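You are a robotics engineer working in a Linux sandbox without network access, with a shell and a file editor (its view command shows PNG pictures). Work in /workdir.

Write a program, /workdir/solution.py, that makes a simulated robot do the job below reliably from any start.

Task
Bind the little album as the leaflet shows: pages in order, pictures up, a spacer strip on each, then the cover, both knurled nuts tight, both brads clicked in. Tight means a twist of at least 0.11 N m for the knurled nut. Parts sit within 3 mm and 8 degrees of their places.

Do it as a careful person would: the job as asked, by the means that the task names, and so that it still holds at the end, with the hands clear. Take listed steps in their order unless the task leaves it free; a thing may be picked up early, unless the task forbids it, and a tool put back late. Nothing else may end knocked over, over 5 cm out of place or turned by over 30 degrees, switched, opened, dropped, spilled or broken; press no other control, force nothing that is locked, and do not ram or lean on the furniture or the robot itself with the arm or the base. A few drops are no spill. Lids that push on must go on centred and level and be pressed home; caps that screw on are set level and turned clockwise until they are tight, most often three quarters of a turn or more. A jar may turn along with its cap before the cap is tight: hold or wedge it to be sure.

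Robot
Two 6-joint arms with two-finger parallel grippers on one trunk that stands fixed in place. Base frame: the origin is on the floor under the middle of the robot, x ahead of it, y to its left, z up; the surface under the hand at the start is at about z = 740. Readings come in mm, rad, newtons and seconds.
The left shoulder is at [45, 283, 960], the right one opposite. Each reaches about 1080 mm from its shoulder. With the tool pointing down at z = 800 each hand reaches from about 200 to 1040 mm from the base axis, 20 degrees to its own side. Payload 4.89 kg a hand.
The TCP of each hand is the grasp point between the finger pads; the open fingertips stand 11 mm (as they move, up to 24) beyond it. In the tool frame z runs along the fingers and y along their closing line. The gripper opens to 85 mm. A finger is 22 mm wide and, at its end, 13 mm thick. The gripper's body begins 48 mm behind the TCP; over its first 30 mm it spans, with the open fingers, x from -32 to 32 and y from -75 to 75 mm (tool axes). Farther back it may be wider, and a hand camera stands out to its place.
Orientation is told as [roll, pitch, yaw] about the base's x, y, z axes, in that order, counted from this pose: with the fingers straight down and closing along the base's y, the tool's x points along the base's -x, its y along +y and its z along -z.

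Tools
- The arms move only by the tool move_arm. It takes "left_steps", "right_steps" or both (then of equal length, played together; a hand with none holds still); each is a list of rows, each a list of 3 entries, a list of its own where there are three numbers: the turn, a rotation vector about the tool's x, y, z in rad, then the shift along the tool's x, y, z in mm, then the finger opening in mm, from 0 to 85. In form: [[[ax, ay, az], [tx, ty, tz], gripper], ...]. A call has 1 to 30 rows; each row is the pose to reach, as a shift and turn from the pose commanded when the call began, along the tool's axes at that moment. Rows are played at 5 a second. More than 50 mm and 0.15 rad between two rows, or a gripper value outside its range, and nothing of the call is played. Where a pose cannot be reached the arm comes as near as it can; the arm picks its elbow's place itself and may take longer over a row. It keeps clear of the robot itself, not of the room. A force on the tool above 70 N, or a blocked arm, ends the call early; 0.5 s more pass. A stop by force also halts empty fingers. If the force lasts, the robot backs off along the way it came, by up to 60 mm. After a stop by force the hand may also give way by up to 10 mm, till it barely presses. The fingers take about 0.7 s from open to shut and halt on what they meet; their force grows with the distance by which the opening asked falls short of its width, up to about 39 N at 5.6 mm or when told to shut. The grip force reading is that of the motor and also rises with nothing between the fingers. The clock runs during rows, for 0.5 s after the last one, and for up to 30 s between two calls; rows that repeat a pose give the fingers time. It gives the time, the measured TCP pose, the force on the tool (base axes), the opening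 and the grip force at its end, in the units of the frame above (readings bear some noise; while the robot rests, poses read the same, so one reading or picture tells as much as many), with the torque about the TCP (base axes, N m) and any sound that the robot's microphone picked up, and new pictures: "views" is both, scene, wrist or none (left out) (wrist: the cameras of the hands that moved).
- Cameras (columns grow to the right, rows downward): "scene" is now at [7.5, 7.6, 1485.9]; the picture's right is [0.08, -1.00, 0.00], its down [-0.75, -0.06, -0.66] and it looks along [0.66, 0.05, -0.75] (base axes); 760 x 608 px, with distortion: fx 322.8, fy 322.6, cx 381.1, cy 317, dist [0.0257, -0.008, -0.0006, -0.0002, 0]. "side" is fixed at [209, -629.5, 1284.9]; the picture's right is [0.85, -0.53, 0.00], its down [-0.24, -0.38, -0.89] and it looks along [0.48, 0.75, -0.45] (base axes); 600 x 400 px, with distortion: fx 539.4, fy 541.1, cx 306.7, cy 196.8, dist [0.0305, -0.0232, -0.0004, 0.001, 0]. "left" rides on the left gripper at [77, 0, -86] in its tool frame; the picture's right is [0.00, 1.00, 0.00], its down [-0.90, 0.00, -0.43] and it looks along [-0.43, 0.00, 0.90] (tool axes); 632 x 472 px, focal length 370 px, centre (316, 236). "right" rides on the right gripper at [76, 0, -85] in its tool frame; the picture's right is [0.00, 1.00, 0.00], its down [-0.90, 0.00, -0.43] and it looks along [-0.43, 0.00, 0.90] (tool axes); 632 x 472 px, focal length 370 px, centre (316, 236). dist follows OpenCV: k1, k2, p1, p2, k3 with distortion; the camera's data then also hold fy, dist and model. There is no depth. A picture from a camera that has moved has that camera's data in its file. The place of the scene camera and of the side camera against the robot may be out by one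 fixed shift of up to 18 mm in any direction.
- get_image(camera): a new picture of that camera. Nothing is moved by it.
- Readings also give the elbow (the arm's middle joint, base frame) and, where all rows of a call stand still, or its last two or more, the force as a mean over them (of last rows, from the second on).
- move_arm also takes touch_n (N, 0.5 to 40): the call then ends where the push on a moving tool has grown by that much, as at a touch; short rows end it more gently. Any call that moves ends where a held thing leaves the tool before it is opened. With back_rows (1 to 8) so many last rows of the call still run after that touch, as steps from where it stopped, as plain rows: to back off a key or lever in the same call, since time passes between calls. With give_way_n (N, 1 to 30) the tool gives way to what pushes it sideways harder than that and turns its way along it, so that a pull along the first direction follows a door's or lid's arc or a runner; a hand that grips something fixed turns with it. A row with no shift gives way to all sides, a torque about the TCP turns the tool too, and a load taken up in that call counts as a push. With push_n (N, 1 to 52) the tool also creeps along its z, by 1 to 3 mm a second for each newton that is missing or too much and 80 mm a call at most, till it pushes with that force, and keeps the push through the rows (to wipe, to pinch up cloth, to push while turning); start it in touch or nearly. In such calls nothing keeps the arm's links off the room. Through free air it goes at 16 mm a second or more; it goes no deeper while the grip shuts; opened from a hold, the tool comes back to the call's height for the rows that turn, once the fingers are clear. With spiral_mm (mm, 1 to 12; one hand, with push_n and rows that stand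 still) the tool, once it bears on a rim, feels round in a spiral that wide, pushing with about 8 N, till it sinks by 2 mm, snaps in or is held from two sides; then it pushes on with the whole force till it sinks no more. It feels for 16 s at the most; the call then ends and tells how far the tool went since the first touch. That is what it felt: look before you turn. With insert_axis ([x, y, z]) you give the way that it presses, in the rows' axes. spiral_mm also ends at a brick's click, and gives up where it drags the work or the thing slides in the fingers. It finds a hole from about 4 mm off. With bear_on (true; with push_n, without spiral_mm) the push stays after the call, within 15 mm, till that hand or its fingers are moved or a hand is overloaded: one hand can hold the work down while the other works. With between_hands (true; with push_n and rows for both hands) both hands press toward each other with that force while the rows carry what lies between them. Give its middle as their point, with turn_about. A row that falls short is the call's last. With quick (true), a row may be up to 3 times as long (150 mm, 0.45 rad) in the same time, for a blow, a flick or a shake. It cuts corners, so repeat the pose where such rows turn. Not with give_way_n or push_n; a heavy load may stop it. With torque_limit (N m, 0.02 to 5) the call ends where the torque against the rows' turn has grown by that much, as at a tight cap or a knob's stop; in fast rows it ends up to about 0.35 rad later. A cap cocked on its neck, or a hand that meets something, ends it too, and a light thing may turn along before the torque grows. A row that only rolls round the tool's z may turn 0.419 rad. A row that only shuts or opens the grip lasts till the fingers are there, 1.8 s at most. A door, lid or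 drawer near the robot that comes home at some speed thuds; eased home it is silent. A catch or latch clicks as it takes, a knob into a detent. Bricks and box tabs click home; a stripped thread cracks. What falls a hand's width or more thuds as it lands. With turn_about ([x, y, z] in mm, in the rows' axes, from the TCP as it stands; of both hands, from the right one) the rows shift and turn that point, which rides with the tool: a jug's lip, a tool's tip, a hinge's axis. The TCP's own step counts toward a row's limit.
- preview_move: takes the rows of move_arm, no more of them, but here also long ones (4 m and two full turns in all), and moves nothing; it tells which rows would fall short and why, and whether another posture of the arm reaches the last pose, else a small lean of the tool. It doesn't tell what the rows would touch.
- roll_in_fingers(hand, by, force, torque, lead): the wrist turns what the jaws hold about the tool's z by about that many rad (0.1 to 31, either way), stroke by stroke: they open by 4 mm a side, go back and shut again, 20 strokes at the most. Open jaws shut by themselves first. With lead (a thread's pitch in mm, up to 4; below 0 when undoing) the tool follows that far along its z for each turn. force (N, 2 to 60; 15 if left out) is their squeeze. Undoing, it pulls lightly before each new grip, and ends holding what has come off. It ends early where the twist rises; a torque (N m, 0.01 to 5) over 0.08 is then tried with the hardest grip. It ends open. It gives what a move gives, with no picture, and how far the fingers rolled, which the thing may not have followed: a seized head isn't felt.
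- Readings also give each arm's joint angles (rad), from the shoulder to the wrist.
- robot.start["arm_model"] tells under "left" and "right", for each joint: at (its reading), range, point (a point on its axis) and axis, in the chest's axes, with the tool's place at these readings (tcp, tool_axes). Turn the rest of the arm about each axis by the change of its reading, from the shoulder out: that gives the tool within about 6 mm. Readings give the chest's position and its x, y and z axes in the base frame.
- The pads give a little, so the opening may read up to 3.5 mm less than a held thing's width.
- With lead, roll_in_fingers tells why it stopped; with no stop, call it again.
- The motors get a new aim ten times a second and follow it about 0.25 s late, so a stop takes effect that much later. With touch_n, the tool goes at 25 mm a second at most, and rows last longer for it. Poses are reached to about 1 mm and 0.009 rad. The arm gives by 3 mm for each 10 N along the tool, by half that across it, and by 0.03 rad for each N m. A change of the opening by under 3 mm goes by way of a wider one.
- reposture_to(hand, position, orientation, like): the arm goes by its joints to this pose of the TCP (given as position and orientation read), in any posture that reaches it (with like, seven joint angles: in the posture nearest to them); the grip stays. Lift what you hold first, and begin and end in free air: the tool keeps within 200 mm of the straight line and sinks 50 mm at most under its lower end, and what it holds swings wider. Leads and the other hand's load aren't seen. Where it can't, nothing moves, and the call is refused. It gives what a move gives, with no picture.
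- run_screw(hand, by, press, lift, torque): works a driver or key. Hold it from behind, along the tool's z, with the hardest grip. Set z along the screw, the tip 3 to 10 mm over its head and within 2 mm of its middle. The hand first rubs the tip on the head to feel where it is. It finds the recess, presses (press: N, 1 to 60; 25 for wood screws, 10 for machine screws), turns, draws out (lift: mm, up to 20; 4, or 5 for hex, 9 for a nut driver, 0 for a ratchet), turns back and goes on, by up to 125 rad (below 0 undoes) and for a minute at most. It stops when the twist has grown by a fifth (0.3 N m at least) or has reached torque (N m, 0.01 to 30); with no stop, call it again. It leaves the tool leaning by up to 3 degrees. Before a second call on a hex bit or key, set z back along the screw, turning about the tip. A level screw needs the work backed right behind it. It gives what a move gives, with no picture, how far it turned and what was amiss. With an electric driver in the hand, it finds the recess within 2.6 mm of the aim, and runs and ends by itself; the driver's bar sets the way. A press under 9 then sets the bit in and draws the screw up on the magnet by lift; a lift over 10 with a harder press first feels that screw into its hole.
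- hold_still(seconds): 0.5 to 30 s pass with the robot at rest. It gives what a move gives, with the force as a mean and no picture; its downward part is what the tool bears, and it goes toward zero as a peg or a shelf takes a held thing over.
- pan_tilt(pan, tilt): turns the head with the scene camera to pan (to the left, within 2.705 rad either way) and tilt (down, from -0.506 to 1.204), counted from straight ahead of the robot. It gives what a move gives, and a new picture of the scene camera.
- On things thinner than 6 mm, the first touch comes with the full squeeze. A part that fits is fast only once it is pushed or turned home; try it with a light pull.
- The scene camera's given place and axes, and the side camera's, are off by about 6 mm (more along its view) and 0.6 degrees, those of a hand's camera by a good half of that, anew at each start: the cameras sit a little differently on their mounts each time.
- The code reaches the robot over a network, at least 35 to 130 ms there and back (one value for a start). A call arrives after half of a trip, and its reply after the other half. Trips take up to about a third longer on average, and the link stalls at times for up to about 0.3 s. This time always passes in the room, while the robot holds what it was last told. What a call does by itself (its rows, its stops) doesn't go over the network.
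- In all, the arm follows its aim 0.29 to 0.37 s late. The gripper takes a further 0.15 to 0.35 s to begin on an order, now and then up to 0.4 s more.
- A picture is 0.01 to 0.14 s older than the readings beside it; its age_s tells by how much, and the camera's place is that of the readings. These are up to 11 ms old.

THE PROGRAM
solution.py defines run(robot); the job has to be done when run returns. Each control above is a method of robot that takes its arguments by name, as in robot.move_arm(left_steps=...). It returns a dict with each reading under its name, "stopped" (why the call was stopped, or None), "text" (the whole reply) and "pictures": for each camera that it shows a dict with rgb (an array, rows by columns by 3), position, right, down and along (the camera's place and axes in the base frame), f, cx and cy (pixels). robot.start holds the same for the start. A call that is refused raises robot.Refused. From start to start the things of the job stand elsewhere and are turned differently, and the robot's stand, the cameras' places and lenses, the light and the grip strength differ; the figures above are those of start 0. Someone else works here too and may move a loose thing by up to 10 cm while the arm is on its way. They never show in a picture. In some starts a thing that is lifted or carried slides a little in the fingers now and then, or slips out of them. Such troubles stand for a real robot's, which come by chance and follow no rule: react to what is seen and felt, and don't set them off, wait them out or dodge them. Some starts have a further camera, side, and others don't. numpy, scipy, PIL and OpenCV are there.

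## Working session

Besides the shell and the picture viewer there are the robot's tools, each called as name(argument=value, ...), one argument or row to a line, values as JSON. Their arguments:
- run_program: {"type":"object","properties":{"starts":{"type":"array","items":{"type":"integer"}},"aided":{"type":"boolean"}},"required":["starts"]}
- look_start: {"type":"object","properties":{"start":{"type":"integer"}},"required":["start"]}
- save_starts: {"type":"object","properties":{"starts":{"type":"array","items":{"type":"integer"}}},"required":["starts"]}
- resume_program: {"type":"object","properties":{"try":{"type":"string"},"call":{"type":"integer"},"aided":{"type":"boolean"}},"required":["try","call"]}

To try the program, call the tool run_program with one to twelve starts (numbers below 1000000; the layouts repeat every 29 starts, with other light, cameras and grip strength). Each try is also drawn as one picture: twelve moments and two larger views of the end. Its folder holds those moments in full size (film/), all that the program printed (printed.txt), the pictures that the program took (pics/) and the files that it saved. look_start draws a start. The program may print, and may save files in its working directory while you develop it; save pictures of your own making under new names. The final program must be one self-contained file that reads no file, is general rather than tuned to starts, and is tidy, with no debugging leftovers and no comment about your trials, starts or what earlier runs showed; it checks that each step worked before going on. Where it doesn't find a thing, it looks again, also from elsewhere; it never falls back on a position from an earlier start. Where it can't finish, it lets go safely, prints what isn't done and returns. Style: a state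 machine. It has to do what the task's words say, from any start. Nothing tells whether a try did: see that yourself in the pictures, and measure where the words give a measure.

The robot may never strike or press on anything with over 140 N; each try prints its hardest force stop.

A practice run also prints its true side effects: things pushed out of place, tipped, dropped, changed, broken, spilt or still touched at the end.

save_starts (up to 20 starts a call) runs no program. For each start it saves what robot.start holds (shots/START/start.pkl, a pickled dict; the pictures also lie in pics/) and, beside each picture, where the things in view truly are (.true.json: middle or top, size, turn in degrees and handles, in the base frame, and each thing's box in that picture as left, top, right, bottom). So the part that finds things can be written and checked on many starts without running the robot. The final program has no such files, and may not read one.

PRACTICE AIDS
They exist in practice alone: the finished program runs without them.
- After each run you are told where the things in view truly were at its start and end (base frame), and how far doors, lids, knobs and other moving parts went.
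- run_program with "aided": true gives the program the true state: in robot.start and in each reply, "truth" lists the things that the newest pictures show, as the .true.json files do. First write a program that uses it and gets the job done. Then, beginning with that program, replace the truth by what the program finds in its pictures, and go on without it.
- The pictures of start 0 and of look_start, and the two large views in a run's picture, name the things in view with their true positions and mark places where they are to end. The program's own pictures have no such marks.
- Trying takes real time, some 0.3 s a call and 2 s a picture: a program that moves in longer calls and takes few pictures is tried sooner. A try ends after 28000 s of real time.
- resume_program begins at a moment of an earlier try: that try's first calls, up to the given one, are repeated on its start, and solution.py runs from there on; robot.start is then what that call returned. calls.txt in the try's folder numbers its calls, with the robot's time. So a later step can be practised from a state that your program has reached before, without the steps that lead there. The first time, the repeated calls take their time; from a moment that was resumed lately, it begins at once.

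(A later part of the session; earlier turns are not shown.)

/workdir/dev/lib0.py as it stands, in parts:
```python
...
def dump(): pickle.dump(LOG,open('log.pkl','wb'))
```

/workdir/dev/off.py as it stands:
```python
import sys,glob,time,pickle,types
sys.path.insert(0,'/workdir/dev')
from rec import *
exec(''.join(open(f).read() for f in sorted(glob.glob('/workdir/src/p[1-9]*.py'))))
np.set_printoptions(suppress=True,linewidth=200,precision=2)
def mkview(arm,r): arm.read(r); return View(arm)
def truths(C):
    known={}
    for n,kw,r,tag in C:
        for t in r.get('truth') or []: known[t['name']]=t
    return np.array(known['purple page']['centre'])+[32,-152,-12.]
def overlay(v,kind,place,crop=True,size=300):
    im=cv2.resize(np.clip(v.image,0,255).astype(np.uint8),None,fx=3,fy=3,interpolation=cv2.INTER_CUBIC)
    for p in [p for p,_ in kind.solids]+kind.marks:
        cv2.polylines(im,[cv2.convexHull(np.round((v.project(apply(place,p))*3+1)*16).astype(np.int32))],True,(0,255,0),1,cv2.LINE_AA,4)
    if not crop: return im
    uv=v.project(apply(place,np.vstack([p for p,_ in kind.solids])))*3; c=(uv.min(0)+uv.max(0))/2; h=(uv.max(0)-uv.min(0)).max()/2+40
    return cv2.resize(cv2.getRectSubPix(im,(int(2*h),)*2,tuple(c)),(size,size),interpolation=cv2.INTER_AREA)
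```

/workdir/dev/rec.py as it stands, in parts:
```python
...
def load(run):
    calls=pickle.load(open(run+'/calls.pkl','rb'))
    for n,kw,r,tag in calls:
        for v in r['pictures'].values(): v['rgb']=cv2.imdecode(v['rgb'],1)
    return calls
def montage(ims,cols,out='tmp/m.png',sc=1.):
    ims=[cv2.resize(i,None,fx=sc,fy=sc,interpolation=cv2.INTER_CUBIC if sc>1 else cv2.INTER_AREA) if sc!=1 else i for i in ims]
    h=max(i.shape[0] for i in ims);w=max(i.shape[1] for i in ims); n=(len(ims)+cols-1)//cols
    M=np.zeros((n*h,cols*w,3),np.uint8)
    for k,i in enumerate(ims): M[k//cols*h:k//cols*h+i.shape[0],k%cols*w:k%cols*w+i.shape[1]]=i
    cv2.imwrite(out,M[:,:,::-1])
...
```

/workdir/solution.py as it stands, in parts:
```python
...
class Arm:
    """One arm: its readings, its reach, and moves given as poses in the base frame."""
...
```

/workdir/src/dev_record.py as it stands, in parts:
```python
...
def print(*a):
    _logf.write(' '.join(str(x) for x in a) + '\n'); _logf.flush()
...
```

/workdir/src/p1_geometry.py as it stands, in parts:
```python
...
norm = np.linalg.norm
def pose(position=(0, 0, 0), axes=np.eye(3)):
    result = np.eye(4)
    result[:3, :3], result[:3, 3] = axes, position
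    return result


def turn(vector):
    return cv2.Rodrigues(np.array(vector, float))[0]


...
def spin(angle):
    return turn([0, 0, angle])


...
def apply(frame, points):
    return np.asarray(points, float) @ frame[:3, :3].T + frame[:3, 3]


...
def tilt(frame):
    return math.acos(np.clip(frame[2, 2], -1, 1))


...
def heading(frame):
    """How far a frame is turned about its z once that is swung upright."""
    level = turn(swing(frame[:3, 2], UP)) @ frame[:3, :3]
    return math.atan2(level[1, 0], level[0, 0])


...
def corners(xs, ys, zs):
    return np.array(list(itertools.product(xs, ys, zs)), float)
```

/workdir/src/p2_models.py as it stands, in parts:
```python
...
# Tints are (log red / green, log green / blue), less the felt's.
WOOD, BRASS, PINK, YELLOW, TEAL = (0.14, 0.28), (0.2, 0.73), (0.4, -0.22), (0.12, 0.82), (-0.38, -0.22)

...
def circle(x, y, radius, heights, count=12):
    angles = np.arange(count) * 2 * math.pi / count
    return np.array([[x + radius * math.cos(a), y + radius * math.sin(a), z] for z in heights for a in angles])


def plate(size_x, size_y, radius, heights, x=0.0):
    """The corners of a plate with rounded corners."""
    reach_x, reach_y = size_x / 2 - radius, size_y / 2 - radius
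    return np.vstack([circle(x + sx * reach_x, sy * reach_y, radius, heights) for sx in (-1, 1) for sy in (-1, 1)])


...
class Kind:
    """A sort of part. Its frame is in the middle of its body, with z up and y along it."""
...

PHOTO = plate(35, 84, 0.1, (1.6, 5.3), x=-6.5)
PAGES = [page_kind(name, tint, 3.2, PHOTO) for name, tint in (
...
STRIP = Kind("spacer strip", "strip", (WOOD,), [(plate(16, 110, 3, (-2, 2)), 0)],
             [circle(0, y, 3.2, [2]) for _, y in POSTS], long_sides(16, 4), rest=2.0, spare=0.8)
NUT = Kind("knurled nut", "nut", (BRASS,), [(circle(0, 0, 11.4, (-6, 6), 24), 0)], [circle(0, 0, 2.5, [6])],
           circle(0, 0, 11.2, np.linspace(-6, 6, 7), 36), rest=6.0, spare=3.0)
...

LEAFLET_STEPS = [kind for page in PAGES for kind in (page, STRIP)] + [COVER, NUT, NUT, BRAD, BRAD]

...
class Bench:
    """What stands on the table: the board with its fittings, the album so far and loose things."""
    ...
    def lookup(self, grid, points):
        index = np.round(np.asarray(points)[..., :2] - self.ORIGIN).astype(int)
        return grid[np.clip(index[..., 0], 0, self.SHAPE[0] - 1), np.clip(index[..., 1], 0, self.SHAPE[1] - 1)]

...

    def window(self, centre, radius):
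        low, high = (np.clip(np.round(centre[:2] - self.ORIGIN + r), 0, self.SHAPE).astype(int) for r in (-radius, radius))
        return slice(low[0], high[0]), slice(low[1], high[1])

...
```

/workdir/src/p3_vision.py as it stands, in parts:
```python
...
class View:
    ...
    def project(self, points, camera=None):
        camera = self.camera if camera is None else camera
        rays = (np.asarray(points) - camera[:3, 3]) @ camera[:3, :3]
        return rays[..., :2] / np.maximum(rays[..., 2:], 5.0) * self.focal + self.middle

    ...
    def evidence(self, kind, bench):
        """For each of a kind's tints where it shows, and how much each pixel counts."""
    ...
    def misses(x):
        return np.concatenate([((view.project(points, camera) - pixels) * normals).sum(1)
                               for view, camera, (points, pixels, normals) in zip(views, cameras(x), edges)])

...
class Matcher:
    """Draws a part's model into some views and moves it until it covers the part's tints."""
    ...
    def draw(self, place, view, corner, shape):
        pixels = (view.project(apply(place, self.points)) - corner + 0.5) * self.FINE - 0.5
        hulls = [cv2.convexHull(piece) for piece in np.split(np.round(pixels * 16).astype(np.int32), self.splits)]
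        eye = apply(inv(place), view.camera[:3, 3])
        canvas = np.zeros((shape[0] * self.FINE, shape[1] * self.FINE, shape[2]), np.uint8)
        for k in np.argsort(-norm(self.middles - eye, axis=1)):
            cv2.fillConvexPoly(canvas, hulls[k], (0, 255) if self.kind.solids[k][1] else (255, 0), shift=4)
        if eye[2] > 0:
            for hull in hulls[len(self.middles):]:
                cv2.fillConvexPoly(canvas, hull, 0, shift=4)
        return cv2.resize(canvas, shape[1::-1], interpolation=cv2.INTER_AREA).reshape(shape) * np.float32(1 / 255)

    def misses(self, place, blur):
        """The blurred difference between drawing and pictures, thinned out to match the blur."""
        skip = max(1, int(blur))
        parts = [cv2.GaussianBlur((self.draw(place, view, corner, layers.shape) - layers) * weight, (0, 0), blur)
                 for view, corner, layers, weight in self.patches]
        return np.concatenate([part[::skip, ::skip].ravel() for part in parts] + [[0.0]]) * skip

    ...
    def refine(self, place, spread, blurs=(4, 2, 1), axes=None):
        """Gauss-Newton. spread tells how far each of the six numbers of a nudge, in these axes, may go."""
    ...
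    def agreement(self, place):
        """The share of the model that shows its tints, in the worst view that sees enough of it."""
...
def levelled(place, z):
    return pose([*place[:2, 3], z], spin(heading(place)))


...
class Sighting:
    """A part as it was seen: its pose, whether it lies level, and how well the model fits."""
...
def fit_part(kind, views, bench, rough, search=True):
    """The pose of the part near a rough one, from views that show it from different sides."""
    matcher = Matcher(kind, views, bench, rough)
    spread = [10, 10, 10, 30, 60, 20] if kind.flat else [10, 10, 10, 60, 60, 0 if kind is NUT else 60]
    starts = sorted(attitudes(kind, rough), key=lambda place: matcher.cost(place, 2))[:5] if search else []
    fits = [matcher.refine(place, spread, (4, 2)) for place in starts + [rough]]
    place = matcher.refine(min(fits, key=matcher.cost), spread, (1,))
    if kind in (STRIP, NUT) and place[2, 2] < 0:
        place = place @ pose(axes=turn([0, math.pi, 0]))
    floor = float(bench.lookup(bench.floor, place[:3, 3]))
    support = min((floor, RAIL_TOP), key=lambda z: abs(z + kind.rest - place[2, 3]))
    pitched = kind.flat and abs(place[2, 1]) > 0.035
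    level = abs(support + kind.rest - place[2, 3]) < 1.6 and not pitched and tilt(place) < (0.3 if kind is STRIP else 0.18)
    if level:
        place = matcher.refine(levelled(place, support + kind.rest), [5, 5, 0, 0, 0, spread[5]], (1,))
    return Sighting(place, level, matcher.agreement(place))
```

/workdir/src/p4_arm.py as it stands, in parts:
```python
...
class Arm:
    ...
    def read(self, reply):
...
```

View /workdir/tmp/m.png

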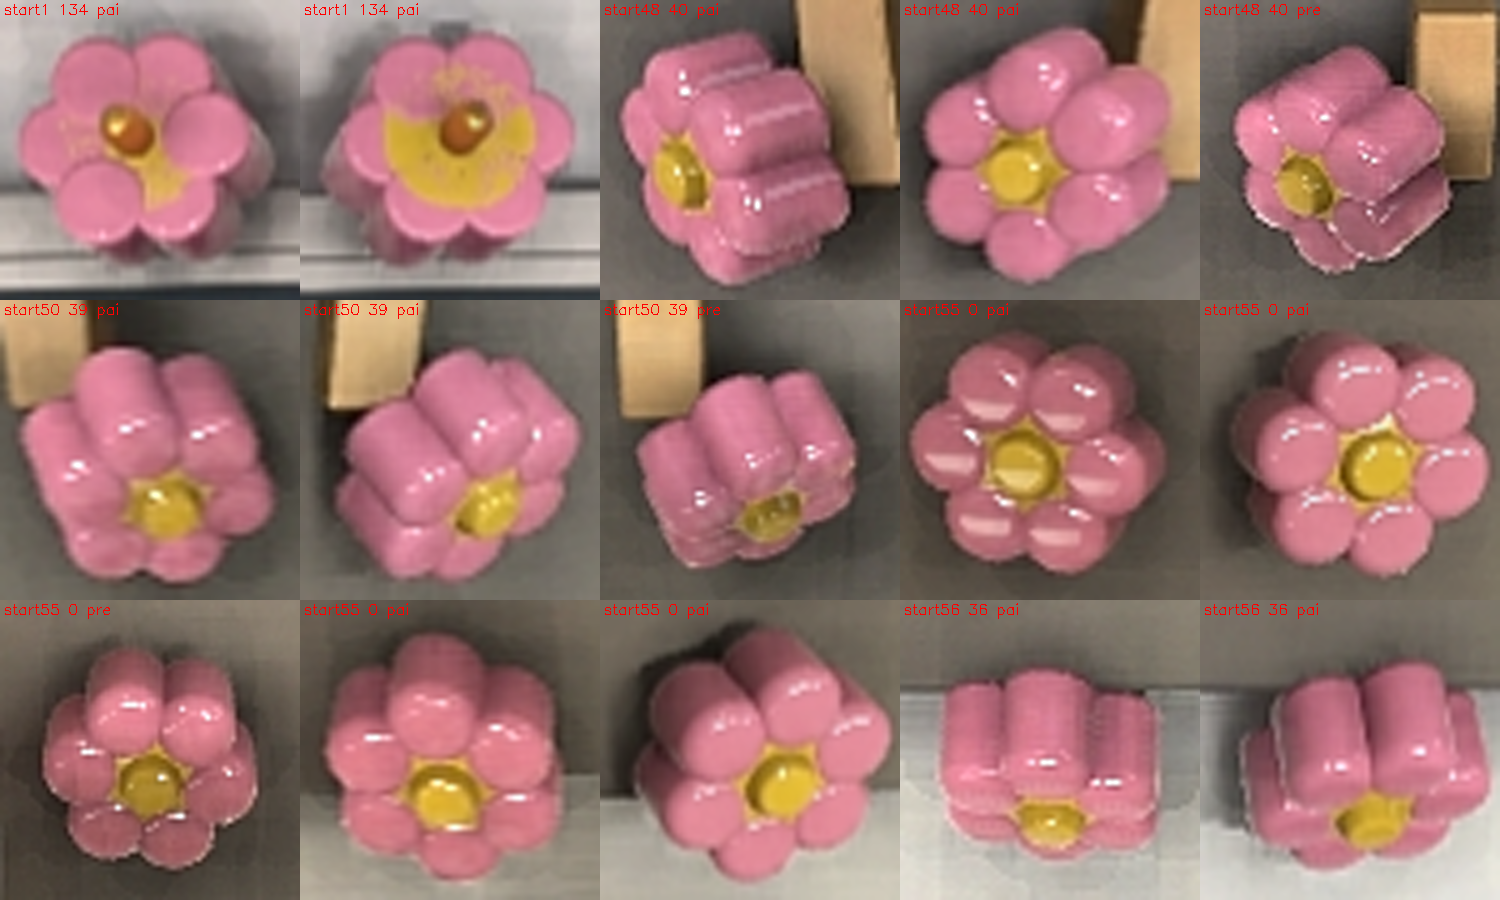

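```bash
cd /workdir && cat > tmp/mkdata.py <<'EOF'
exec(open('/workdir/dev/off.py').read())
cal=pickle.load(open('tmp/cal2.pkl','rb'))
data=[]
for run in sorted(glob.glob('runs/01[34]_*')):
    C=load(run); B=truths(C); 
    st={k:v for k,v in C[0][2].items()}; st['pictures']={s:{k:v for k,v in p.items() if k!='rgb'} for s,p in st['pictures'].items()}
    tags=[]
    for n,kw,r,tag in C:
        if tag.startswith('pair') and tag not in tags: tags.append(tag)
    for tg in tags:
        rs=[r for n,kw,r,tag in C if tag==tg and r['pictures']]; side=list(rs[0]['pictures'])[0]
        nm,c,yaw,tl=eval(tg[5:])
        data.append(dict(run=run[9:],name=nm,c=np.array(c)-B,yaw=yaw,tilt=tl,side=side,cal=cal[run,side],start=st,replies=rs))
for fam in('nut','brad','strip','page','cover'):
    pickle.dump([d for d in data if fam in d['name']],open(f'tmp/data_{fam}.pkl','wb'))
EOF
python tmp/mkdata.py
cat >> dev/off.py <<'EOF'
def dataset(fam):
    D=pickle.load(open(f'/workdir/tmp/data_{fam}.pkl','rb'))
    for d in D:
        A=Arm(types.SimpleNamespace(start=d['start']),d['side']); A.eye,A.board,A.felt=d['cal']
        d['views']=[mkview(A,r) for r in d['replies']]
    return D
def cropat(v,im,c,r,size=200):
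    uv=v.project(c); h=int(r*v.focal/norm(c-v.camera[:3,3]))
    return cv2.resize(cv2.getRectSubPix(im,(2*h,2*h),tuple(uv)),(size,size),interpolation=cv2.INTER_NEAREST)
EOF
cat > tmp/t5.py <<'EOF'
exec(open('/workdir/dev/off.py').read())
bench=Bench(); ims=[]
for fam,kind in(('nut',NUT),('brad',BRAD)):
  for d in dataset(fam)[::3]:
    v=d['views'][0]; L,w=v.evidence(kind,bench)
    P=pose(d['c']+[0,0,2 if kind is BRAD else 0],spin(math.radians(d['yaw']-90)))
    m=Matcher(kind,[v],bench,P); dr=m.draw(P,v,np.zeros(2),L.shape)
    e=np.dstack([L[...,0],dr[...,0],L[...,-1] if kind is BRAD else dr[...,0]])*255
    ims+=[cropat(v,d['replies'][0]['pictures']['right']['rgb'],d['c'],17),cropat(v,e.astype(np.uint8),d['c'],17)]
montage(ims,8)
EOF
python tmp/t5.py
```

```text
(no output)
```

View /workdir/tmp/m.png

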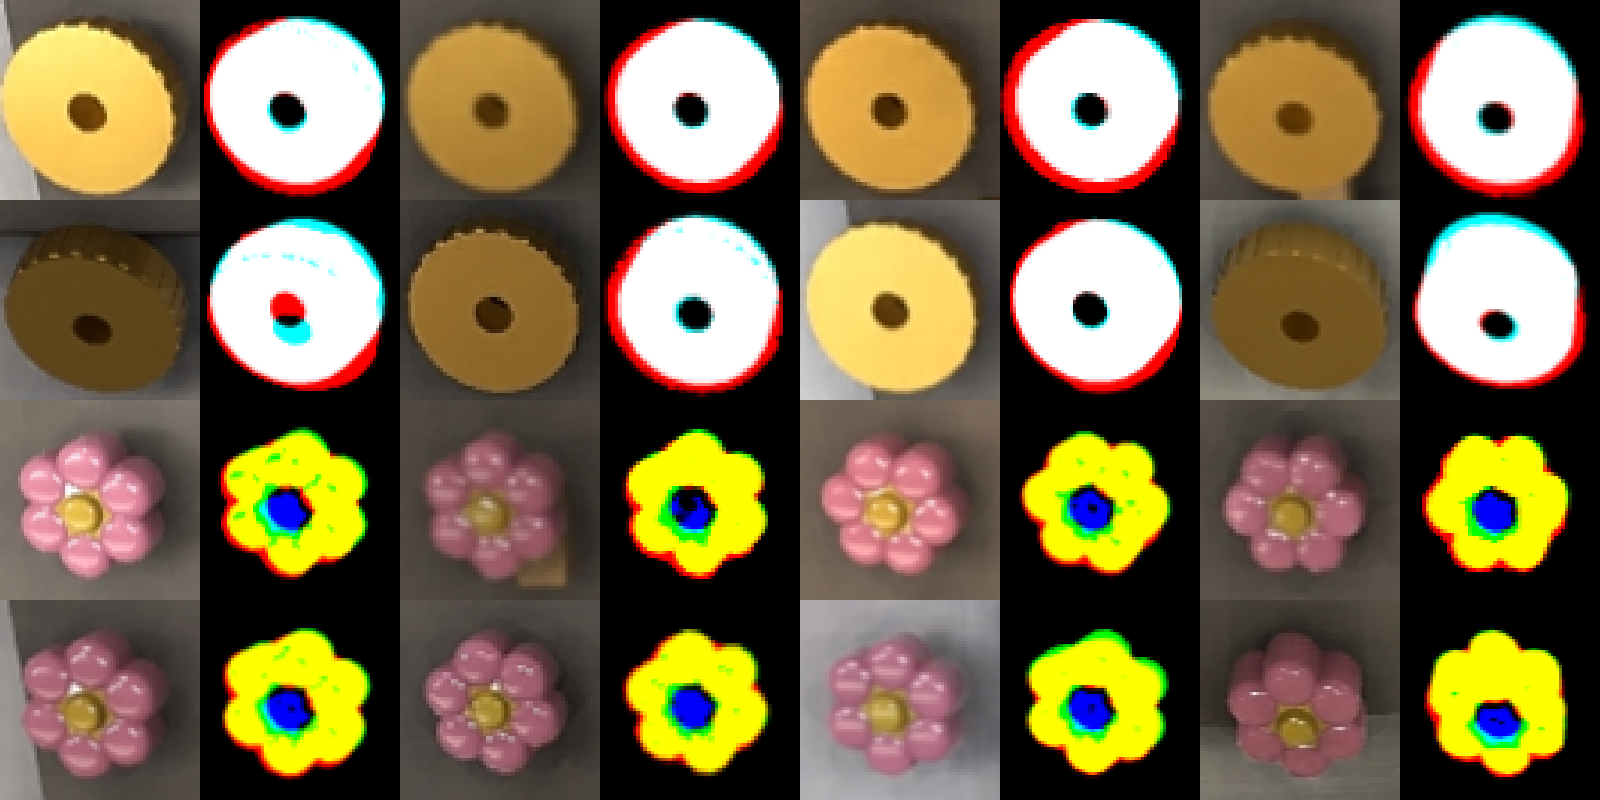

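```bash
cd /workdir && cat > tmp/t6.py <<'EOF'
exec(open('/workdir/dev/off.py').read())
bench=Bench()
def nut(p):
    return [(np.vstack([circle(0,0,p[0],[6],24),circle(0,0,p[1],[-6],24)]),0)],[circle(0,0,p[2],[p[3]])]
def brad(p):
    ring,r,rb,zs,r2,zt,re,ze,ze2=p
    pet=[np.vstack([circle(x,y,rb,[-5]),circle(x,y,r,[zs]),circle(x,y,r2,[zt])]) for x,y,_ in circle(0,0,ring,[0],6)[:,[1,0,2]]]
    eye=np.vstack([circle(0,0,re,[ze]),circle(0,0,2,[ze2])])
    return [(q,0) for q in pet]+[(eye,1),(BRAD_PIN,1)],[]
for fam,kind,f,p0 in(('nut',NUT,nut,[12.3,11.2,2.5,6]),('brad',BRAD,brad,[6.7,3.7,3.6,3.5,2.6,5.2,3.4,4.5,6])):
    D=[d for d in dataset(fam) if d['tilt']==0]
    for d in D: d['P']=pose(d['c']+[0,0,2 if kind is BRAD else 0],spin(math.radians(d['yaw']-90)))
    p=np.array(p0,float)
    for it in range(2):
        kind.solids,kind.marks=f(p)
        for d in D: d['P']=Matcher(kind,d['views'],bench,d['P']).refine(d['P'],[1,1,0,0,0,5 if kind is BRAD else 0],(1,))
        def res(p):
            kind.solids,kind.marks=f(p)
            out=[]
            for d in D:
                m=d.setdefault('m',Matcher(kind,d['views'],bench,d['P']))
                m2=Matcher(kind,[],bench,d['P']); m2.patches=m.patches; out.append(m2.misses(d['P'],1))
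            return np.concatenate(out)
        for k in range(4):
            r=res(p); J=np.array([(res(p+0.2*e)-res(p-0.2*e))/0.4 for e in np.eye(len(p))])
            p=p-np.linalg.solve(J@J.T+20*np.eye(len(p)),J@r)
        print(fam,p,r@r/len(D),np.mean([d['P'][:2,3]-d['c'][:2] for d in D],axis=0),np.std([d['P'][:2,3]-d['c'][:2] for d in D],axis=0))
EOF
python tmp/t6.py
```

```text
nut [12.79 11.07  2.76  6.18] 69.01795602139732 [0.25 0.06] [0.25 0.26]
nut [12.82 10.99  2.76  6.38] 63.67728522200241 [0.12 0.04] [0.26 0.25]
brad [6.63 4.09 3.62 3.69 2.62 5.22 3.54 5.31 6.  ] 114.5979885644022 [0.23 0.06] [0.15 0.12]
brad [6.06 4.57 3.97 3.76 2.62 5.25 3.57 5.37 5.97] 101.38869544360443 [0.09 0.05] [0.17 0.12]
```

```bash
cd /workdir && cat > tmp/t7.py <<'EOF'
exec(open('/workdir/dev/off.py').read())
d=[d for d in dataset('brad') if d['tilt']==134][0]
for v in d['views']:
    uv=np.round(v.project(d['c'])).astype(int)
    T=v.tints[uv[1]-9:uv[1]+5,uv[0]-7:uv[0]+6]
    for row in T: print(' '.join('%2.0f,%2.0f'%tuple(t*10) for t in row))
    print()
EOF
python tmp/t7.py; python tmp/t3.py cover 0 4;  cp tmp/m.png tmp/m2.png; python tmp/t3.py page 0 4; python -c "
import cv2,numpy as np
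cv2.imwrite('tmp/m.png',np.vstack([cv2.imread('tmp/m2.png')[:270],cv2.imread('tmp/m.png')[:270]]))"
```

```text
 4, 0  4, 1  4, 0  4,-0  4,-0  4,-1  4,-1  4,-1  4,-1  4,-1  4,-1  4,-2  5,-2
 3, 4  3, 4  4, 3  4, 2  4, 1  4, 1  4,-0  4,-1  4,-1  4,-1  4,-1  4,-2  4,-2
 2, 6  3, 6  3, 5  4, 5  4, 4  4, 2  3, 1  3, 1  3, 0  3,-0  4,-1  5,-2  4,-2
 2, 7  2, 6  3, 6  4, 6  4, 6  4, 5  4, 4  3, 3  3, 2  3, 0  4,-1  4,-2  4,-2
 1, 5  2, 5  3, 7  5, 8  5, 7  5, 6  4, 6  3, 5  3, 3  3, 1  4,-1  4,-2  5,-2
 1, 4  3, 6  4, 8  5, 8  5, 7  5, 6  5, 8  4, 7  3, 3  3, 1  4,-1  5,-2  5,-2
 3, 6  4, 8  5, 8  5, 7  5, 6  5, 6  5, 8  4, 7  3, 3  3, 1  4,-1  5,-2  5,-2
 5, 9  5, 8  5, 7  5, 7  6, 6  6, 7  5, 9  4, 8  3, 3  3, 1  4,-1  4,-2  4,-2
 4, 8  5, 8  5, 7  5, 7  5, 7  6, 9  5,11  3, 8  2, 4  3, 2  4,-1  4,-2  4,-2
 3, 6  4, 8  5, 9  5, 9  5,10  5,12  4,10  2, 7  2, 5  3, 3  4, 0  4,-2  4,-2
 2, 4  3, 5  3, 8  4,10  4,11  3,11  2, 8  2, 7  2, 6  2, 5  3, 1  4,-1  4,-2
 3, 2  3, 3  2, 4  2, 5  2, 6  2, 7  2, 7  2, 7  2, 7  2, 5  3, 3  3, 0  4,-1
 4,-1  4, 0  3, 2  2, 4  2, 5  2, 6  2, 6  2, 7  2, 6  2, 5  2, 3  3, 1  3,-0
 4,-2  4,-1  4,-0  4, 2  3, 3  2, 4  2, 5  2, 6  2, 6  2, 5  2, 4  2, 3  3, 2

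 4,-2  4,-2  4,-2  4,-2  4,-1  4,-1  4, 1  3, 2  3, 2  4, 3  4, 3  4, 3  4, 3
 4,-2  4,-2  4,-2  4,-2  4,-1  4,-0  4, 1  4, 3  4, 4  4, 5  4, 6  3, 6  3, 6
 4,-2  4,-1  4,-1  4,-1  4,-0  4, 1  4, 2  4, 4  4, 6  4, 6  3, 7  2, 7  2, 7
 3, 1  3, 1  3, 1  3, 2  3, 2  3, 3  4, 5  5, 6  5, 7  4, 7  3, 6  1, 4  1, 5
 2, 4  2, 5  2, 5  2, 5  2, 5  4, 7  5, 8  5, 7  5, 8  4, 8  3, 7  1, 4  0, 4
 1, 8  1, 8  1, 8  2, 8  2, 8  4,10  5, 9  5, 8  5, 7  5, 8  4, 8  3, 6  2, 6
 1,10  1,10  1,10  1, 9  2, 9  4,12  5,10  5, 8  5, 7  5, 8  5, 8  4, 8  4, 9
 1,11  1,11  1,10  1, 9  2, 9  4,13  5,11  5, 8  5, 7  5, 7  5, 7  5, 8  4,10
 1,11  1,11  1,10  1, 9  2, 8  3,11  4,13  5,10  5, 8  5, 8  5, 8  4,10  3, 9
 1,10  1,10  1, 9  1, 9  1, 8  2, 9  3,11  4,13  5,12  5,11  4,11  3,10  2, 7
 1,10  1, 9  2, 9  1, 9  1, 9  1, 8  2, 8  2,10  3,12  3,12  3,10  2, 8  2, 7
 1, 9  2, 8  2, 8  2, 8  1, 8  1, 8  1, 8  1, 8  2, 8  2, 8  2, 8  1, 8  1, 8
 1, 8  2, 7  2, 7  2, 7  2, 7  2, 7  1, 8  1, 9  1, 9  1, 9  1, 9  1, 9  1, 8
 1, 8  2, 7  2, 7  2, 6  2, 6  2, 6  2, 7  1, 8  1, 9  1, 9  1, 9  1, 9  2, 8

start1 front co [ 71. 295.  12.] n 2 spot 0.99 [-2.   0.  -0.4] | fit [ 0.39  0.33 -0.4 ] yaw -179.9 tilt 0/0 L agr 0.95 0.8 0.7s
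start15 front co [ 71. 295.  12.] n 2 spot 0.99 [ 0.   0.  -0.4] | fit [ 0.85  0.06 -0.4 ] yaw -179.9 tilt 0/0 L agr 0.94 1.1 0.8s
start18 front co [ 71. 295.  12.] n 2 spot 0.99 [-2.  -1.  -0.4] | fit [ 0.04  0.44 -0.4 ] yaw -179.9 tilt 0/0 L agr 0.95 0.9 0.8s
start4 front co [ 71. 295.  12.] n 2 spot 0.99 [-2.  -1.  -0.4] | fit [ 0.09  0.17 -0.4 ] yaw -179.9 tilt 0/0 L agr 0.97 0.9 0.6s
start1 yellow p [-135.  152.   12.] n 2 spot 0.89 [ 0.   0.  -5.9] | fit [ 0.16  0.53 -1.4 ] yaw -179.8 tilt 0/0 L agr 0.99 1.3 0.9s
start15 yellow p [-135.  152.   12.] n 2 spot 0.89 [ 0.   0.  -5.9] | fit [ 0.36  0.5  -1.4 ] yaw -179.8 tilt 0/0 L agr 1.00 1.3 0.9s
start18 yellow p [-135.  152.   12.] n 2 spot 0.89 [ 0.  -1.  -5.9] | fit [-0.26  0.38 -1.4 ] yaw -179.8 tilt 0/0 L agr 0.99 1.1 0.6s
start4 yellow p [-135.  152.   12.] n 2 spot 0.89 [ 0.  -1.  -5.9] | fit [ 0.11  0.47 -1.4 ] yaw -179.7 tilt 0/0 L agr 1.00 0.8 0.5s
```

View /workdir/tmp/m.png

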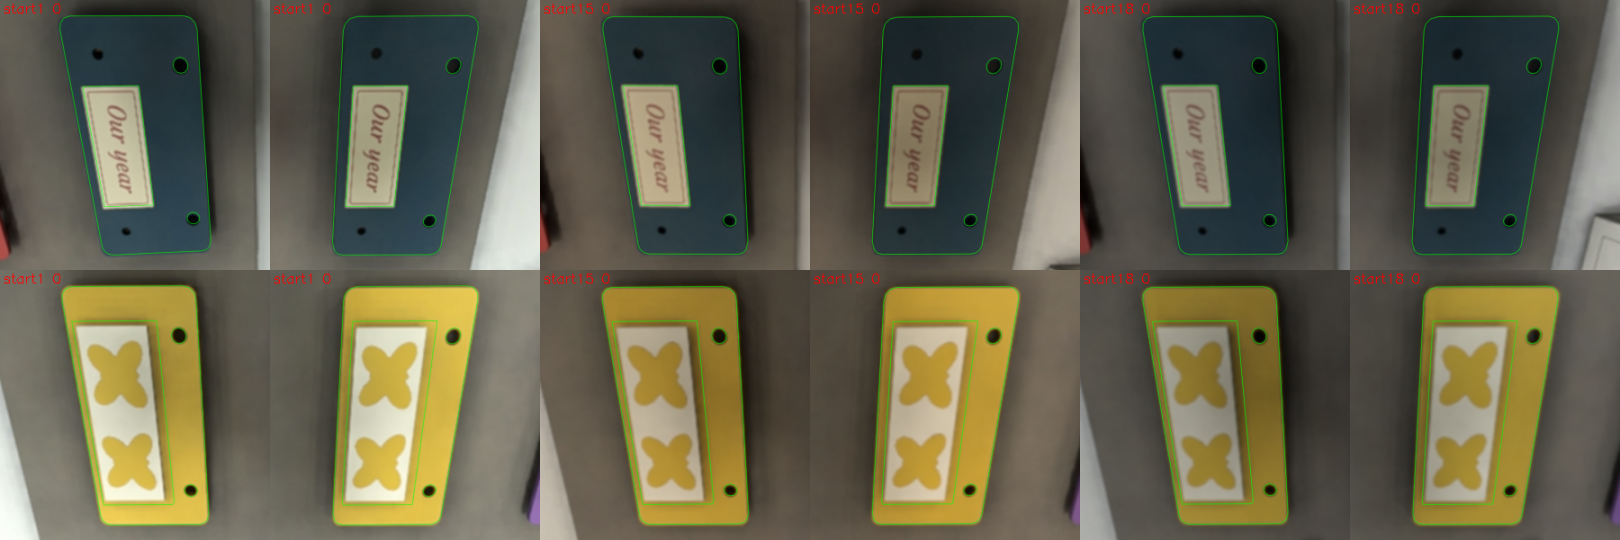

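```bash
cd /workdir && python - <<'EOF'
import re
s=open('src/p2_models.py').read()
s=s.replace("WOOD, BRASS, PINK, YELLOW, TEAL = (0.14, 0.28), (0.2, 0.73), (0.4, -0.22), (0.12, 0.82), (-0.38, -0.22)",
"WOOD, BRASS, TEAL = (0.14, 0.28), (0.2, 0.73), (-0.38, -0.22)\nPINK, YELLOW, ORANGE = (0.4, -0.22), (0.12, 0.82), (0.55, 0.75)")
s=s.replace("PHOTO = plate(35, 84, 0.1, (1.6, 5.3), x=-6.5)","PHOTO = plate(30, 80, 0.1, [5.3], x=-8.5)")
a=s.index('NUT = Kind('); b=s.index('LEAFLET_STEPS')
s=s[:a]+'''# The nut is drawn wider at the top, since its bright face spreads in a picture and its dark foot fades.
NUT = Kind("knurled nut", "nut", (BRASS,), [(np.vstack([circle(0, 0, 12.7, [6], 24), circle(0, 0, 11.1, [-6], 24)]), 0)],
           [circle(0, 0, 2.75, [6.2])], circle(0, 0, 11.2, np.linspace(-6, 6, 7), 36), rest=6.0, spare=3.0)
PETAL_AXES = circle(0, 0, 6.7, [0], 6)[:, [1, 0]]
PETALS = [np.vstack([circle(x, y, 3.5, [-5]), circle(x, y, 4, [3.7]), circle(x, y, 2.6, [5.2])]) for x, y in PETAL_AXES]
BRAD_EYE = np.vstack([circle(0, 0, 3.55, [5.3]), circle(0, 0, 2, [6])])
BRAD_PIN = np.vstack([circle(0, 0, 2, (-5, -8.5)), circle(0, 0, 1, [-10])])
BRAD = Kind("daisy brad", "brad", (PINK, YELLOW, ORANGE),
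            [(petal, 0) for petal in PETALS] + [(BRAD_EYE, 1), (circle(0, 0, 4, [-5]), 1), (BRAD_PIN, 2)], [],
            np.vstack([circle(x, y, 3.7, np.linspace(-5, 4, 5)) for x, y in PETAL_AXES] + [BRAD_EYE, BRAD_PIN]),
            rest=10.0, spare=2.0)

'''+s[b:]
open('src/p2_models.py','w').write(s)
s=open('src/p3_vision.py').read()
s=s.replace("cv2.fillConvexPoly(canvas, hulls[k], (0, 255) if self.kind.solids[k][1] else (255, 0), shift=4)",
"cv2.fillConvexPoly(canvas, hulls[k], (255 * np.eye(3)[self.kind.solids[k][1]]).tolist(), shift=4)")
a=s.index("    if kind in (STRIP, NUT) and place[2, 2] < 0:")
s=s[:a]+'''    if kind in (STRIP, NUT) and place[2, 2] < 0:
        place = place @ pose(axes=turn([0, math.pi, 0]))
    height = bench.support(kind, place) + kind.rest
    pitched = kind.flat and abs(place[2, 1]) > 0.035
    level = abs(height - place[2, 3]) < 3 and not pitched and tilt(place) < (0.45 if kind is STRIP else 0.22)
    if level:
        place = matcher.refine(levelled(place, height), [5, 5, 0, 0, 0, spread[5]], (1,))
    return Sighting(place, level, matcher.agreement(place))

'''
open('src/p3_vision.py','w').write(s)
s=open('src/p2_models.py').read()
s=s.replace('''    def window(self''','''    def support(self, kind, place):
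        """The height of what a part would stand on if it lay level at this place."""
        half_x, half_y = (kind.skin.max(axis=0)[:2] - 1.5) if kind.flat else (6, 6) if kind is NUT else (0, 0)
        sole = corners(np.linspace(-half_x, half_x, 5), np.linspace(-half_y, half_y, 25), [0])
        return float(self.lookup(self.fixed, apply(pose(place[:3, 3], spin(heading(place))), sole)).max())

    def window(self''')
open('src/p2_models.py','w').write(s)
EOF
python tmp/t3.py nut 0 12 | cut -c1-150; python tmp/t3.py brad 0 12| cut -c1-150;  python tmp/t3.py strip 0 12 | grep -v '/0 L'
```

```text
start1 knurled  [  80. -345.    6.] n 2 spot 0.91 [-3.  0.  9.] | fit [0.29 0.38 0.  ] yaw 0.0 tilt 0/0 L agr 0.97 0.1 0.4s
start1 knurled  [-133. -317.    6.] n 2 spot 0.89 [-1.  -1.5  4.5] | fit [ 0.32 -0.04  0.  ] yaw 0.0 tilt 0/0 L agr 0.96 0.1 0.4s
start15 knurled  [ 142. -290.   -3.] n 2 spot 0.91 [-2.   1.  13.5] | fit [0.64 0.55 0.  ] yaw 0.0 tilt 0/0 L agr 0.92 0.1 0.3s
start15 knurled  [70. 48.  6.] n 2 spot 0.91 [-2.  0.  9.] | fit [-0.04 -0.01  0.  ] yaw 0.0 tilt 0/0 L agr 0.98 0.1 0.3s
start18 knurled  [  56. -322.    6.] n 2 spot 0.90 [-2.   0.5  9. ] | fit [0.33 0.12 0.  ] yaw 0.0 tilt 0/0 L agr 0.97 0.1 0.3s
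start18 knurled  [ 80. -47.   6.] n 2 spot 0.91 [-2.  0.  9.] | fit [0.07 0.2  0.  ] yaw 0.0 tilt 0/0 L agr 0.97 0.1 0.4s
start4 knurled  [-56. -76.   6.] n 2 spot 0.91 [-1.  -1.   4.5] | fit [ 0.01 -0.13  0.  ] yaw 0.0 tilt 0/0 L agr 0.97 0.1 0.5s
start4 knurled  [-153.  -26.    6.] n 2 spot 0.91 [-2.5 -0.5  9. ] | fit [-0.18 -0.23  0.  ] yaw 0.0 tilt 0/0 L agr 0.98 0.1 0.6s
start37 knurled  [-128. -355.    6.] n 2 spot 0.90 [-2. -1.  9.] | fit [0.16 0.44 0.  ] yaw 0.0 tilt 0/0 L agr 0.96 0.1 0.6s
start37 knurled  [  61. -108.    6.] n 2 spot 0.91 [-2.  0.  9.] | fit [ 0.38 -0.14  0.  ] yaw 0.0 tilt 0/0 L agr 0.97 0.1 0.3s
start38 knurled  [  73. -237.    6.] n 2 spot 0.91 [-1.5 -0.5  9. ] | fit [ 0.24 -0.08  0.  ] yaw 0.0 tilt 0/0 L agr 0.98 0.1 0.4s
start38 knurled  [ -75. -136.    6.] n 2 spot 0.92 [-2.  -0.5  9. ] | fit [ 0.09 -0.12  0.  ] yaw 0.0 tilt 0/0 L agr 0.98 0.1 0.4s
start45 knurled  [ 135. -239.   -1.] n 2 spot 0.92 [1.5 0.  7. ] | fit [ 0.57 -0.01  0.22] yaw 0.0 tilt 31/23 - agr 0.93 0.1 0.3s
start45 knurled  [-68. -57.   6.] n 2 spot 0.90 [-2.  0.  9.] | fit [ 0.04 -0.08  0.  ] yaw 0.0 tilt 0/0 L agr 0.98 0.1 0.2s
start48 knurled  [  29. -401.   -3.] n 2 spot 0.91 [-2.5 -0.5 13.5] | fit [-0.61 -0.27  0.  ] yaw 0.0 tilt 0/0 L agr 0.93 0.1 0.5s
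start48 knurled  [89. -8.  6.] n 2 spot 0.89 [-3. -1.  9.] | fit [-0.04 -0.25  0.  ] yaw 0.0 tilt 0/0 L agr 0.97 0.1 0.3s
start50 knurled  [  -7. -220.    6.] n 2 spot 0.90 [-3.   0.5  9. ] | fit [0.16 0.04 0.  ] yaw 0.0 tilt 0/0 L agr 0.98 0.1 0.5s
start50 knurled  [  60. -204.    6.] n 2 spot 0.90 [-2.  1.  9.] | fit [ 0.18 -0.03  0.  ] yaw 0.0 tilt 0/0 L agr 0.98 0.1 0.6s
start53 knurled  [-132. -351.    6.] n 2 spot 0.91 [-2.  0.  9.] | fit [0.2  0.35 0.  ] yaw 0.0 tilt 0/0 L agr 0.96 0.1 0.4s
start53 knurled  [ 108. -176.    6.] n 2 spot 0.92 [-2.5 -0.5  9. ] | fit [ 0.12 -0.1  -0.  ] yaw 0.0 tilt 0/0 L agr 0.96 0.1 0.4s
start55 knurled  [-165. -284.    6.] n 2 spot 0.90 [-1.  -1.   4.5] | fit [ 0.12 -0.14  0.  ] yaw 0.0 tilt 0/0 L agr 0.95 0.1 0.5s
start55 knurled  [ 180. -262.   -3.] n 2 spot 0.91 [-5. -1.  9.] | fit [0.52 0.61 0.  ] yaw 0.0 tilt 0/0 L agr 0.92 0.1 0.5s
start56 knurled  [  -3. -231.    6.] n 2 spot 0.90 [-2.   0.5  9. ] | fit [0.13 0.17 0.  ] yaw 0.0 tilt 0/0 L agr 0.97 0.1 0.5s
start56 knurled  [106. -31.   6.] n 2 spot 0.91 [-0.5  0.   4.5] | fit [0.24 0.31 0.  ] yaw 0.0 tilt 0/0 L agr 0.95 0.1 0.5s
start1 daisy br [-188. -314.    8.] n 2 spot 0.82 [0.  0.  6.5] | fit [ 0.22 -0.06  2.  ] yaw 0.8 tilt 0/0 L agr 0.88 0.1 0.8s
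start1 daisy br [ 146. -131.    3.] n 2 spot 0.69 [-1.  -1.5 -2. ] | fit [ 0.5  -0.11 -0.74] yaw 26.3 tilt 148/134 - agr 0.80 0.1 0.9s
start15 daisy br [  69. -238.    8.] n 2 spot 0.81 [-0.5 -0.5  6.5] | fit [-0.06 -0.03  2.  ] yaw 0.8 tilt 0/0 L agr 0.89 0.1 0.9s
start15 daisy br [  17. -109.   17.] n 2 spot 0.81 [1. 0. 2.] | fit [0.15 0.03 2.  ] yaw 0.4 tilt 0/0 L agr 0.87 0.1 1.0s
start18 daisy br [-168. -190.    8.] n 2 spot 0.83 [-0.5  0.5  6.5] | fit [0.06 0.23 2.  ] yaw -0.1 tilt 0/0 L agr 0.91 0.1 0.6s
start18 daisy br [-187. -137.    8.] n 2 spot 0.82 [-0.5  0.   6.5] | fit [0.13 0.21 2.  ] yaw 0.6 tilt 0/0 L agr 0.91 0.1 0.6s
start4 daisy br [-180. -333.    8.] n 2 spot 0.81 [0.5 0.5 2. ] | fit [0.2  0.06 2.  ] yaw 0.6 tilt 0/0 L agr 0.90 0.1 0.7s
start4 daisy br [ 124. -262.    8.] n 2 spot 0.80 [-1.  -0.5  2. ] | fit [-0.23 -0.03  2.  ] yaw 0.9 tilt 0/0 L agr 0.87 0.1 0.6s
start37 daisy br [   9. -155.    8.] n 2 spot 0.83 [-0.5 -1.   6.5] | fit [ 0.13 -0.1   2.  ] yaw 0.2 tilt 0/0 L agr 0.90 0.1 0.7s
start37 daisy br [-111.   35.    8.] n 2 spot 0.83 [-0.5  0.   6.5] | fit [-0.01  0.12  2.  ] yaw 1.3 tilt 0/0 L agr 0.91 0.1 0.7s
start38 daisy br [-125. -235.    8.] n 2 spot 0.81 [ 0.  -0.5  2. ] | fit [0.03 0.   2.  ] yaw 0.1 tilt 0/0 L agr 0.91 0.1 0.6s
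start38 daisy br [-153. -154.    8.] n 2 spot 0.82 [-0.5 -0.5  6.5] | fit [0.21 0.02 2.  ] yaw 0.7 tilt 0/0 L agr 0.90 0.1 0.7s
start45 daisy br [-176. -345.    8.] n 2 spot 0.81 [0.  0.  6.5] | fit [0.18 0.08 2.  ] yaw 0.2 tilt 0/0 L agr 0.90 0.1 0.6s
start45 daisy br [-134. -234.    8.] n 2 spot 0.81 [-0.5  0.   2. ] | fit [0.09 0.17 2.  ] yaw 0.0 tilt 0/0 L agr 0.91 0.1 0.6s
start48 daisy br [  88. -208.    8.] n 2 spot 0.86 [ 0.5 -0.5  2. ] | fit [ 0.23 -1.08  1.87] yaw -0.3 tilt 39/40 - agr 0.93 0.1 1.1s
start48 daisy br [-73. -44.   8.] n 2 spot 0.81 [ 0.  -1.   6.5] | fit [-0.14  0.15  2.  ] yaw 1.0 tilt 0/0 L agr 0.90 0.1 0.8s
start50 daisy br [ -44. -182.    8.] n 2 spot 0.81 [0.  0.5 6.5] | fit [ 0.26 -0.07  2.  ] yaw 0.6 tilt 0/0 L agr 0.90 0.1 0.7s
start50 daisy br [-21. -98.   8.] n 2 spot 0.90 [1. 1. 2.] | fit [1.42 0.4  1.55] yaw 6.6 tilt 37/39 - agr 0.92 0.1 1.0s
start53 daisy br [  71. -378.   -1.] n 2 spot 0.81 [-0.5  0.   6.5] | fit [0.45 0.44 2.  ] yaw 1.3 tilt 0/0 L agr 0.84 0.1 1.1s
start53 daisy br [-153.  -54.    8.] n 2 spot 0.81 [0.5 1.  2. ] | fit [0.13 0.17 2.  ] yaw 0.3 tilt 0/0 L agr 0.89 0.1 0.9s
start55 daisy br [ -26. -250.    8.] n 2 spot 0.81 [-1.   0.5  2. ] | fit [-0.13  0.04  2.  ] yaw 0.0 tilt 0/0 L agr 0.90 0.1 0.7s
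start55 daisy br [ 116. -144.    8.] n 2 spot 0.82 [-0.5 -1.  -2.5] | fit [-0.19  0.1   2.  ] yaw -0.1 tilt 0/0 L agr 0.91 0.1 0.8s
start56 daisy br [ 131. -281.   -1.] n 2 spot 0.88 [-0.5  0.5  2. ] | fit [0.64 0.71 2.49] yaw -5.0 tilt 38/36 - agr 0.90 0.1 0.9s
start56 daisy br [-63. -50.   8.] n 2 spot 0.81 [-0.5  0.   2. ] | fit [0.16 0.15 2.  ] yaw 1.2 tilt 0/0 L agr 0.90 0.1 0.7s
start1 spacer s [  76. -205.   10.] n 2 spot 0.77 [ 0.  -2.  -3.5] | fit [ 0.23 -0.23  0.38] yaw -0.1 tilt 8/14 - agr 0.97 0.9 0.7s
start15 spacer s [-103. -383.   -1.] n 2 spot 0.87 [ 2.   0.  -1.5] | fit [ 0.49 -0.21 -0.23] yaw 0.6 tilt 18/8 - agr 0.96 1.0 0.7s
start15 spacer s [  -2. -381.   -1.] n 2 spot 0.89 [-1.   1.  -1.5] | fit [-0.13 -0.12  0.12] yaw -1.3 tilt 16/7 - agr 0.96 1.1 0.7s
start15 spacer s [-137. -198.    8.] n 2 spot 0.92 [ 2.  4. -6.] | fit [-0.07 -0.02 -0.63] yaw -0.2 tilt 51/52 - agr 0.98 1.0 0.6s
start18 spacer s [ 140. -279.   -2.] n 2 spot 0.87 [ 2.  3. -5.] | fit [-0.    0.61  0.08] yaw -0.4 tilt 18/14 - agr 0.95 1.0 0.8s
start18 spacer s [  79. -211.    7.] n 2 spot 0.87 [ 1.  0. -5.] | fit [-0.51  0.65 -0.35] yaw 0.2 tilt 39/41 - agr 0.97 1.0 0.4s
start18 spacer s [  83. -111.   11.] n 2 spot 0.83 [2. 3. 0.] | fit [ 0.   -0.35  1.1 ] yaw -0.4 tilt 9/10 - agr 0.98 0.9 0.5s
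start4 spacer s [  52. -390.   -1.] n 2 spot 0.91 [ 1.  1. -6.] | fit [0.19 0.23 0.41] yaw -1.0 tilt 14/6 - agr 0.95 1.1 0.7s
start4 spacer s [-102. -370.    0.] n 2 spot 0.86 [ 0.   0.  -2.5] | fit [ 0.14 -0.01  0.55] yaw -0.6 tilt 16/10 - agr 0.97 0.9 0.7s
start4 spacer s [  90. -102.   11.] n 2 spot 0.86 [ 2.   0.  -4.5] | fit [0.31 0.04 0.43] yaw 0.1 tilt 3/4 - agr 0.98 1.2 0.7s
start37 spacer s [  18. -390.   -2.] n 2 spot 0.87 [ 2.   1.  -0.5] | fit [0.39 0.02 0.12] yaw 0.9 tilt 17/7 - agr 0.96 0.7 0.6s
start37 spacer s [-108. -388.   -1.] n 2 spot 0.88 [0. 2. 3.] | fit [-0.24  0.1   0.36] yaw -0.4 tilt 15/6 - agr 0.94 1.0 0.7s
start37 spacer s [  95. -125.    7.] n 2 spot 0.92 [ 1.  0. -5.] | fit [ 0.63  0.53 -0.61] yaw -0.0 tilt 39/42 - agr 0.98 0.8 0.4s
start45 spacer s [ -92. -378.   -2.] n 2 spot 0.88 [-1.  0.  4.] | fit [0.07 0.23 0.24] yaw -0.3 tilt 16/12 - agr 0.95 1.2 0.7s
start48 spacer s [ -97. -116.    9.] n 2 spot 0.85 [-2.  -2.  -2.5] | fit [-0.57 -0.04  0.15] yaw 0.9 tilt 21/22 - agr 0.96 0.7 0.4s
start53 spacer s [ -26. -375.    0.] n 2 spot 0.90 [-1.   1.  -2.5] | fit [0.55 0.2  0.06] yaw -1.0 tilt 15/8 - agr 0.96 0.9 0.7s
start53 spacer s [  62. -198.    8.] n 2 spot 0.89 [ 1.  -1.  -1.5] | fit [ 0.44 -0.08 -0.38] yaw -0.4 tilt 51/52 - agr 0.97 0.9 0.4s
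start53 spacer s [-129. -146.    7.] n 2 spot 0.92 [ 2.  2. -5.] | fit [ 0.13  0.21 -0.87] yaw 0.3 tilt 5/5 - agr 0.99 0.7 0.4s
start56 spacer s [-101. -400.   -2.] n 2 spot 0.89 [ 2. -2. -5.] | fit [ 0.13 -0.08  0.03] yaw -0.3 tilt 16/6 - agr 0.97 1.1 0.7s
start56 spacer s [  71. -363.    1.] n 2 spot 0.88 [2. 1. 1.] | fit [ 0.46 -0.27  1.32] yaw 0.3 tilt 12/9 - agr 0.96 1.0 0.8s
start56 spacer s [  57. -124.    8.] n 2 spot 0.88 [0. 2. 3.] | fit [ 0.25 -0.16 -0.07] yaw -0.3 tilt 9/6 - agr 0.98 1.0 0.7s
start56 spacer s [-136. -117.    8.] n 2 spot 0.90 [ 0.   0.  -1.5] | fit [ 0.21  0.19 -0.4 ] yaw 0.2 tilt 51/52 - agr 0.98 1.0 0.7s
```

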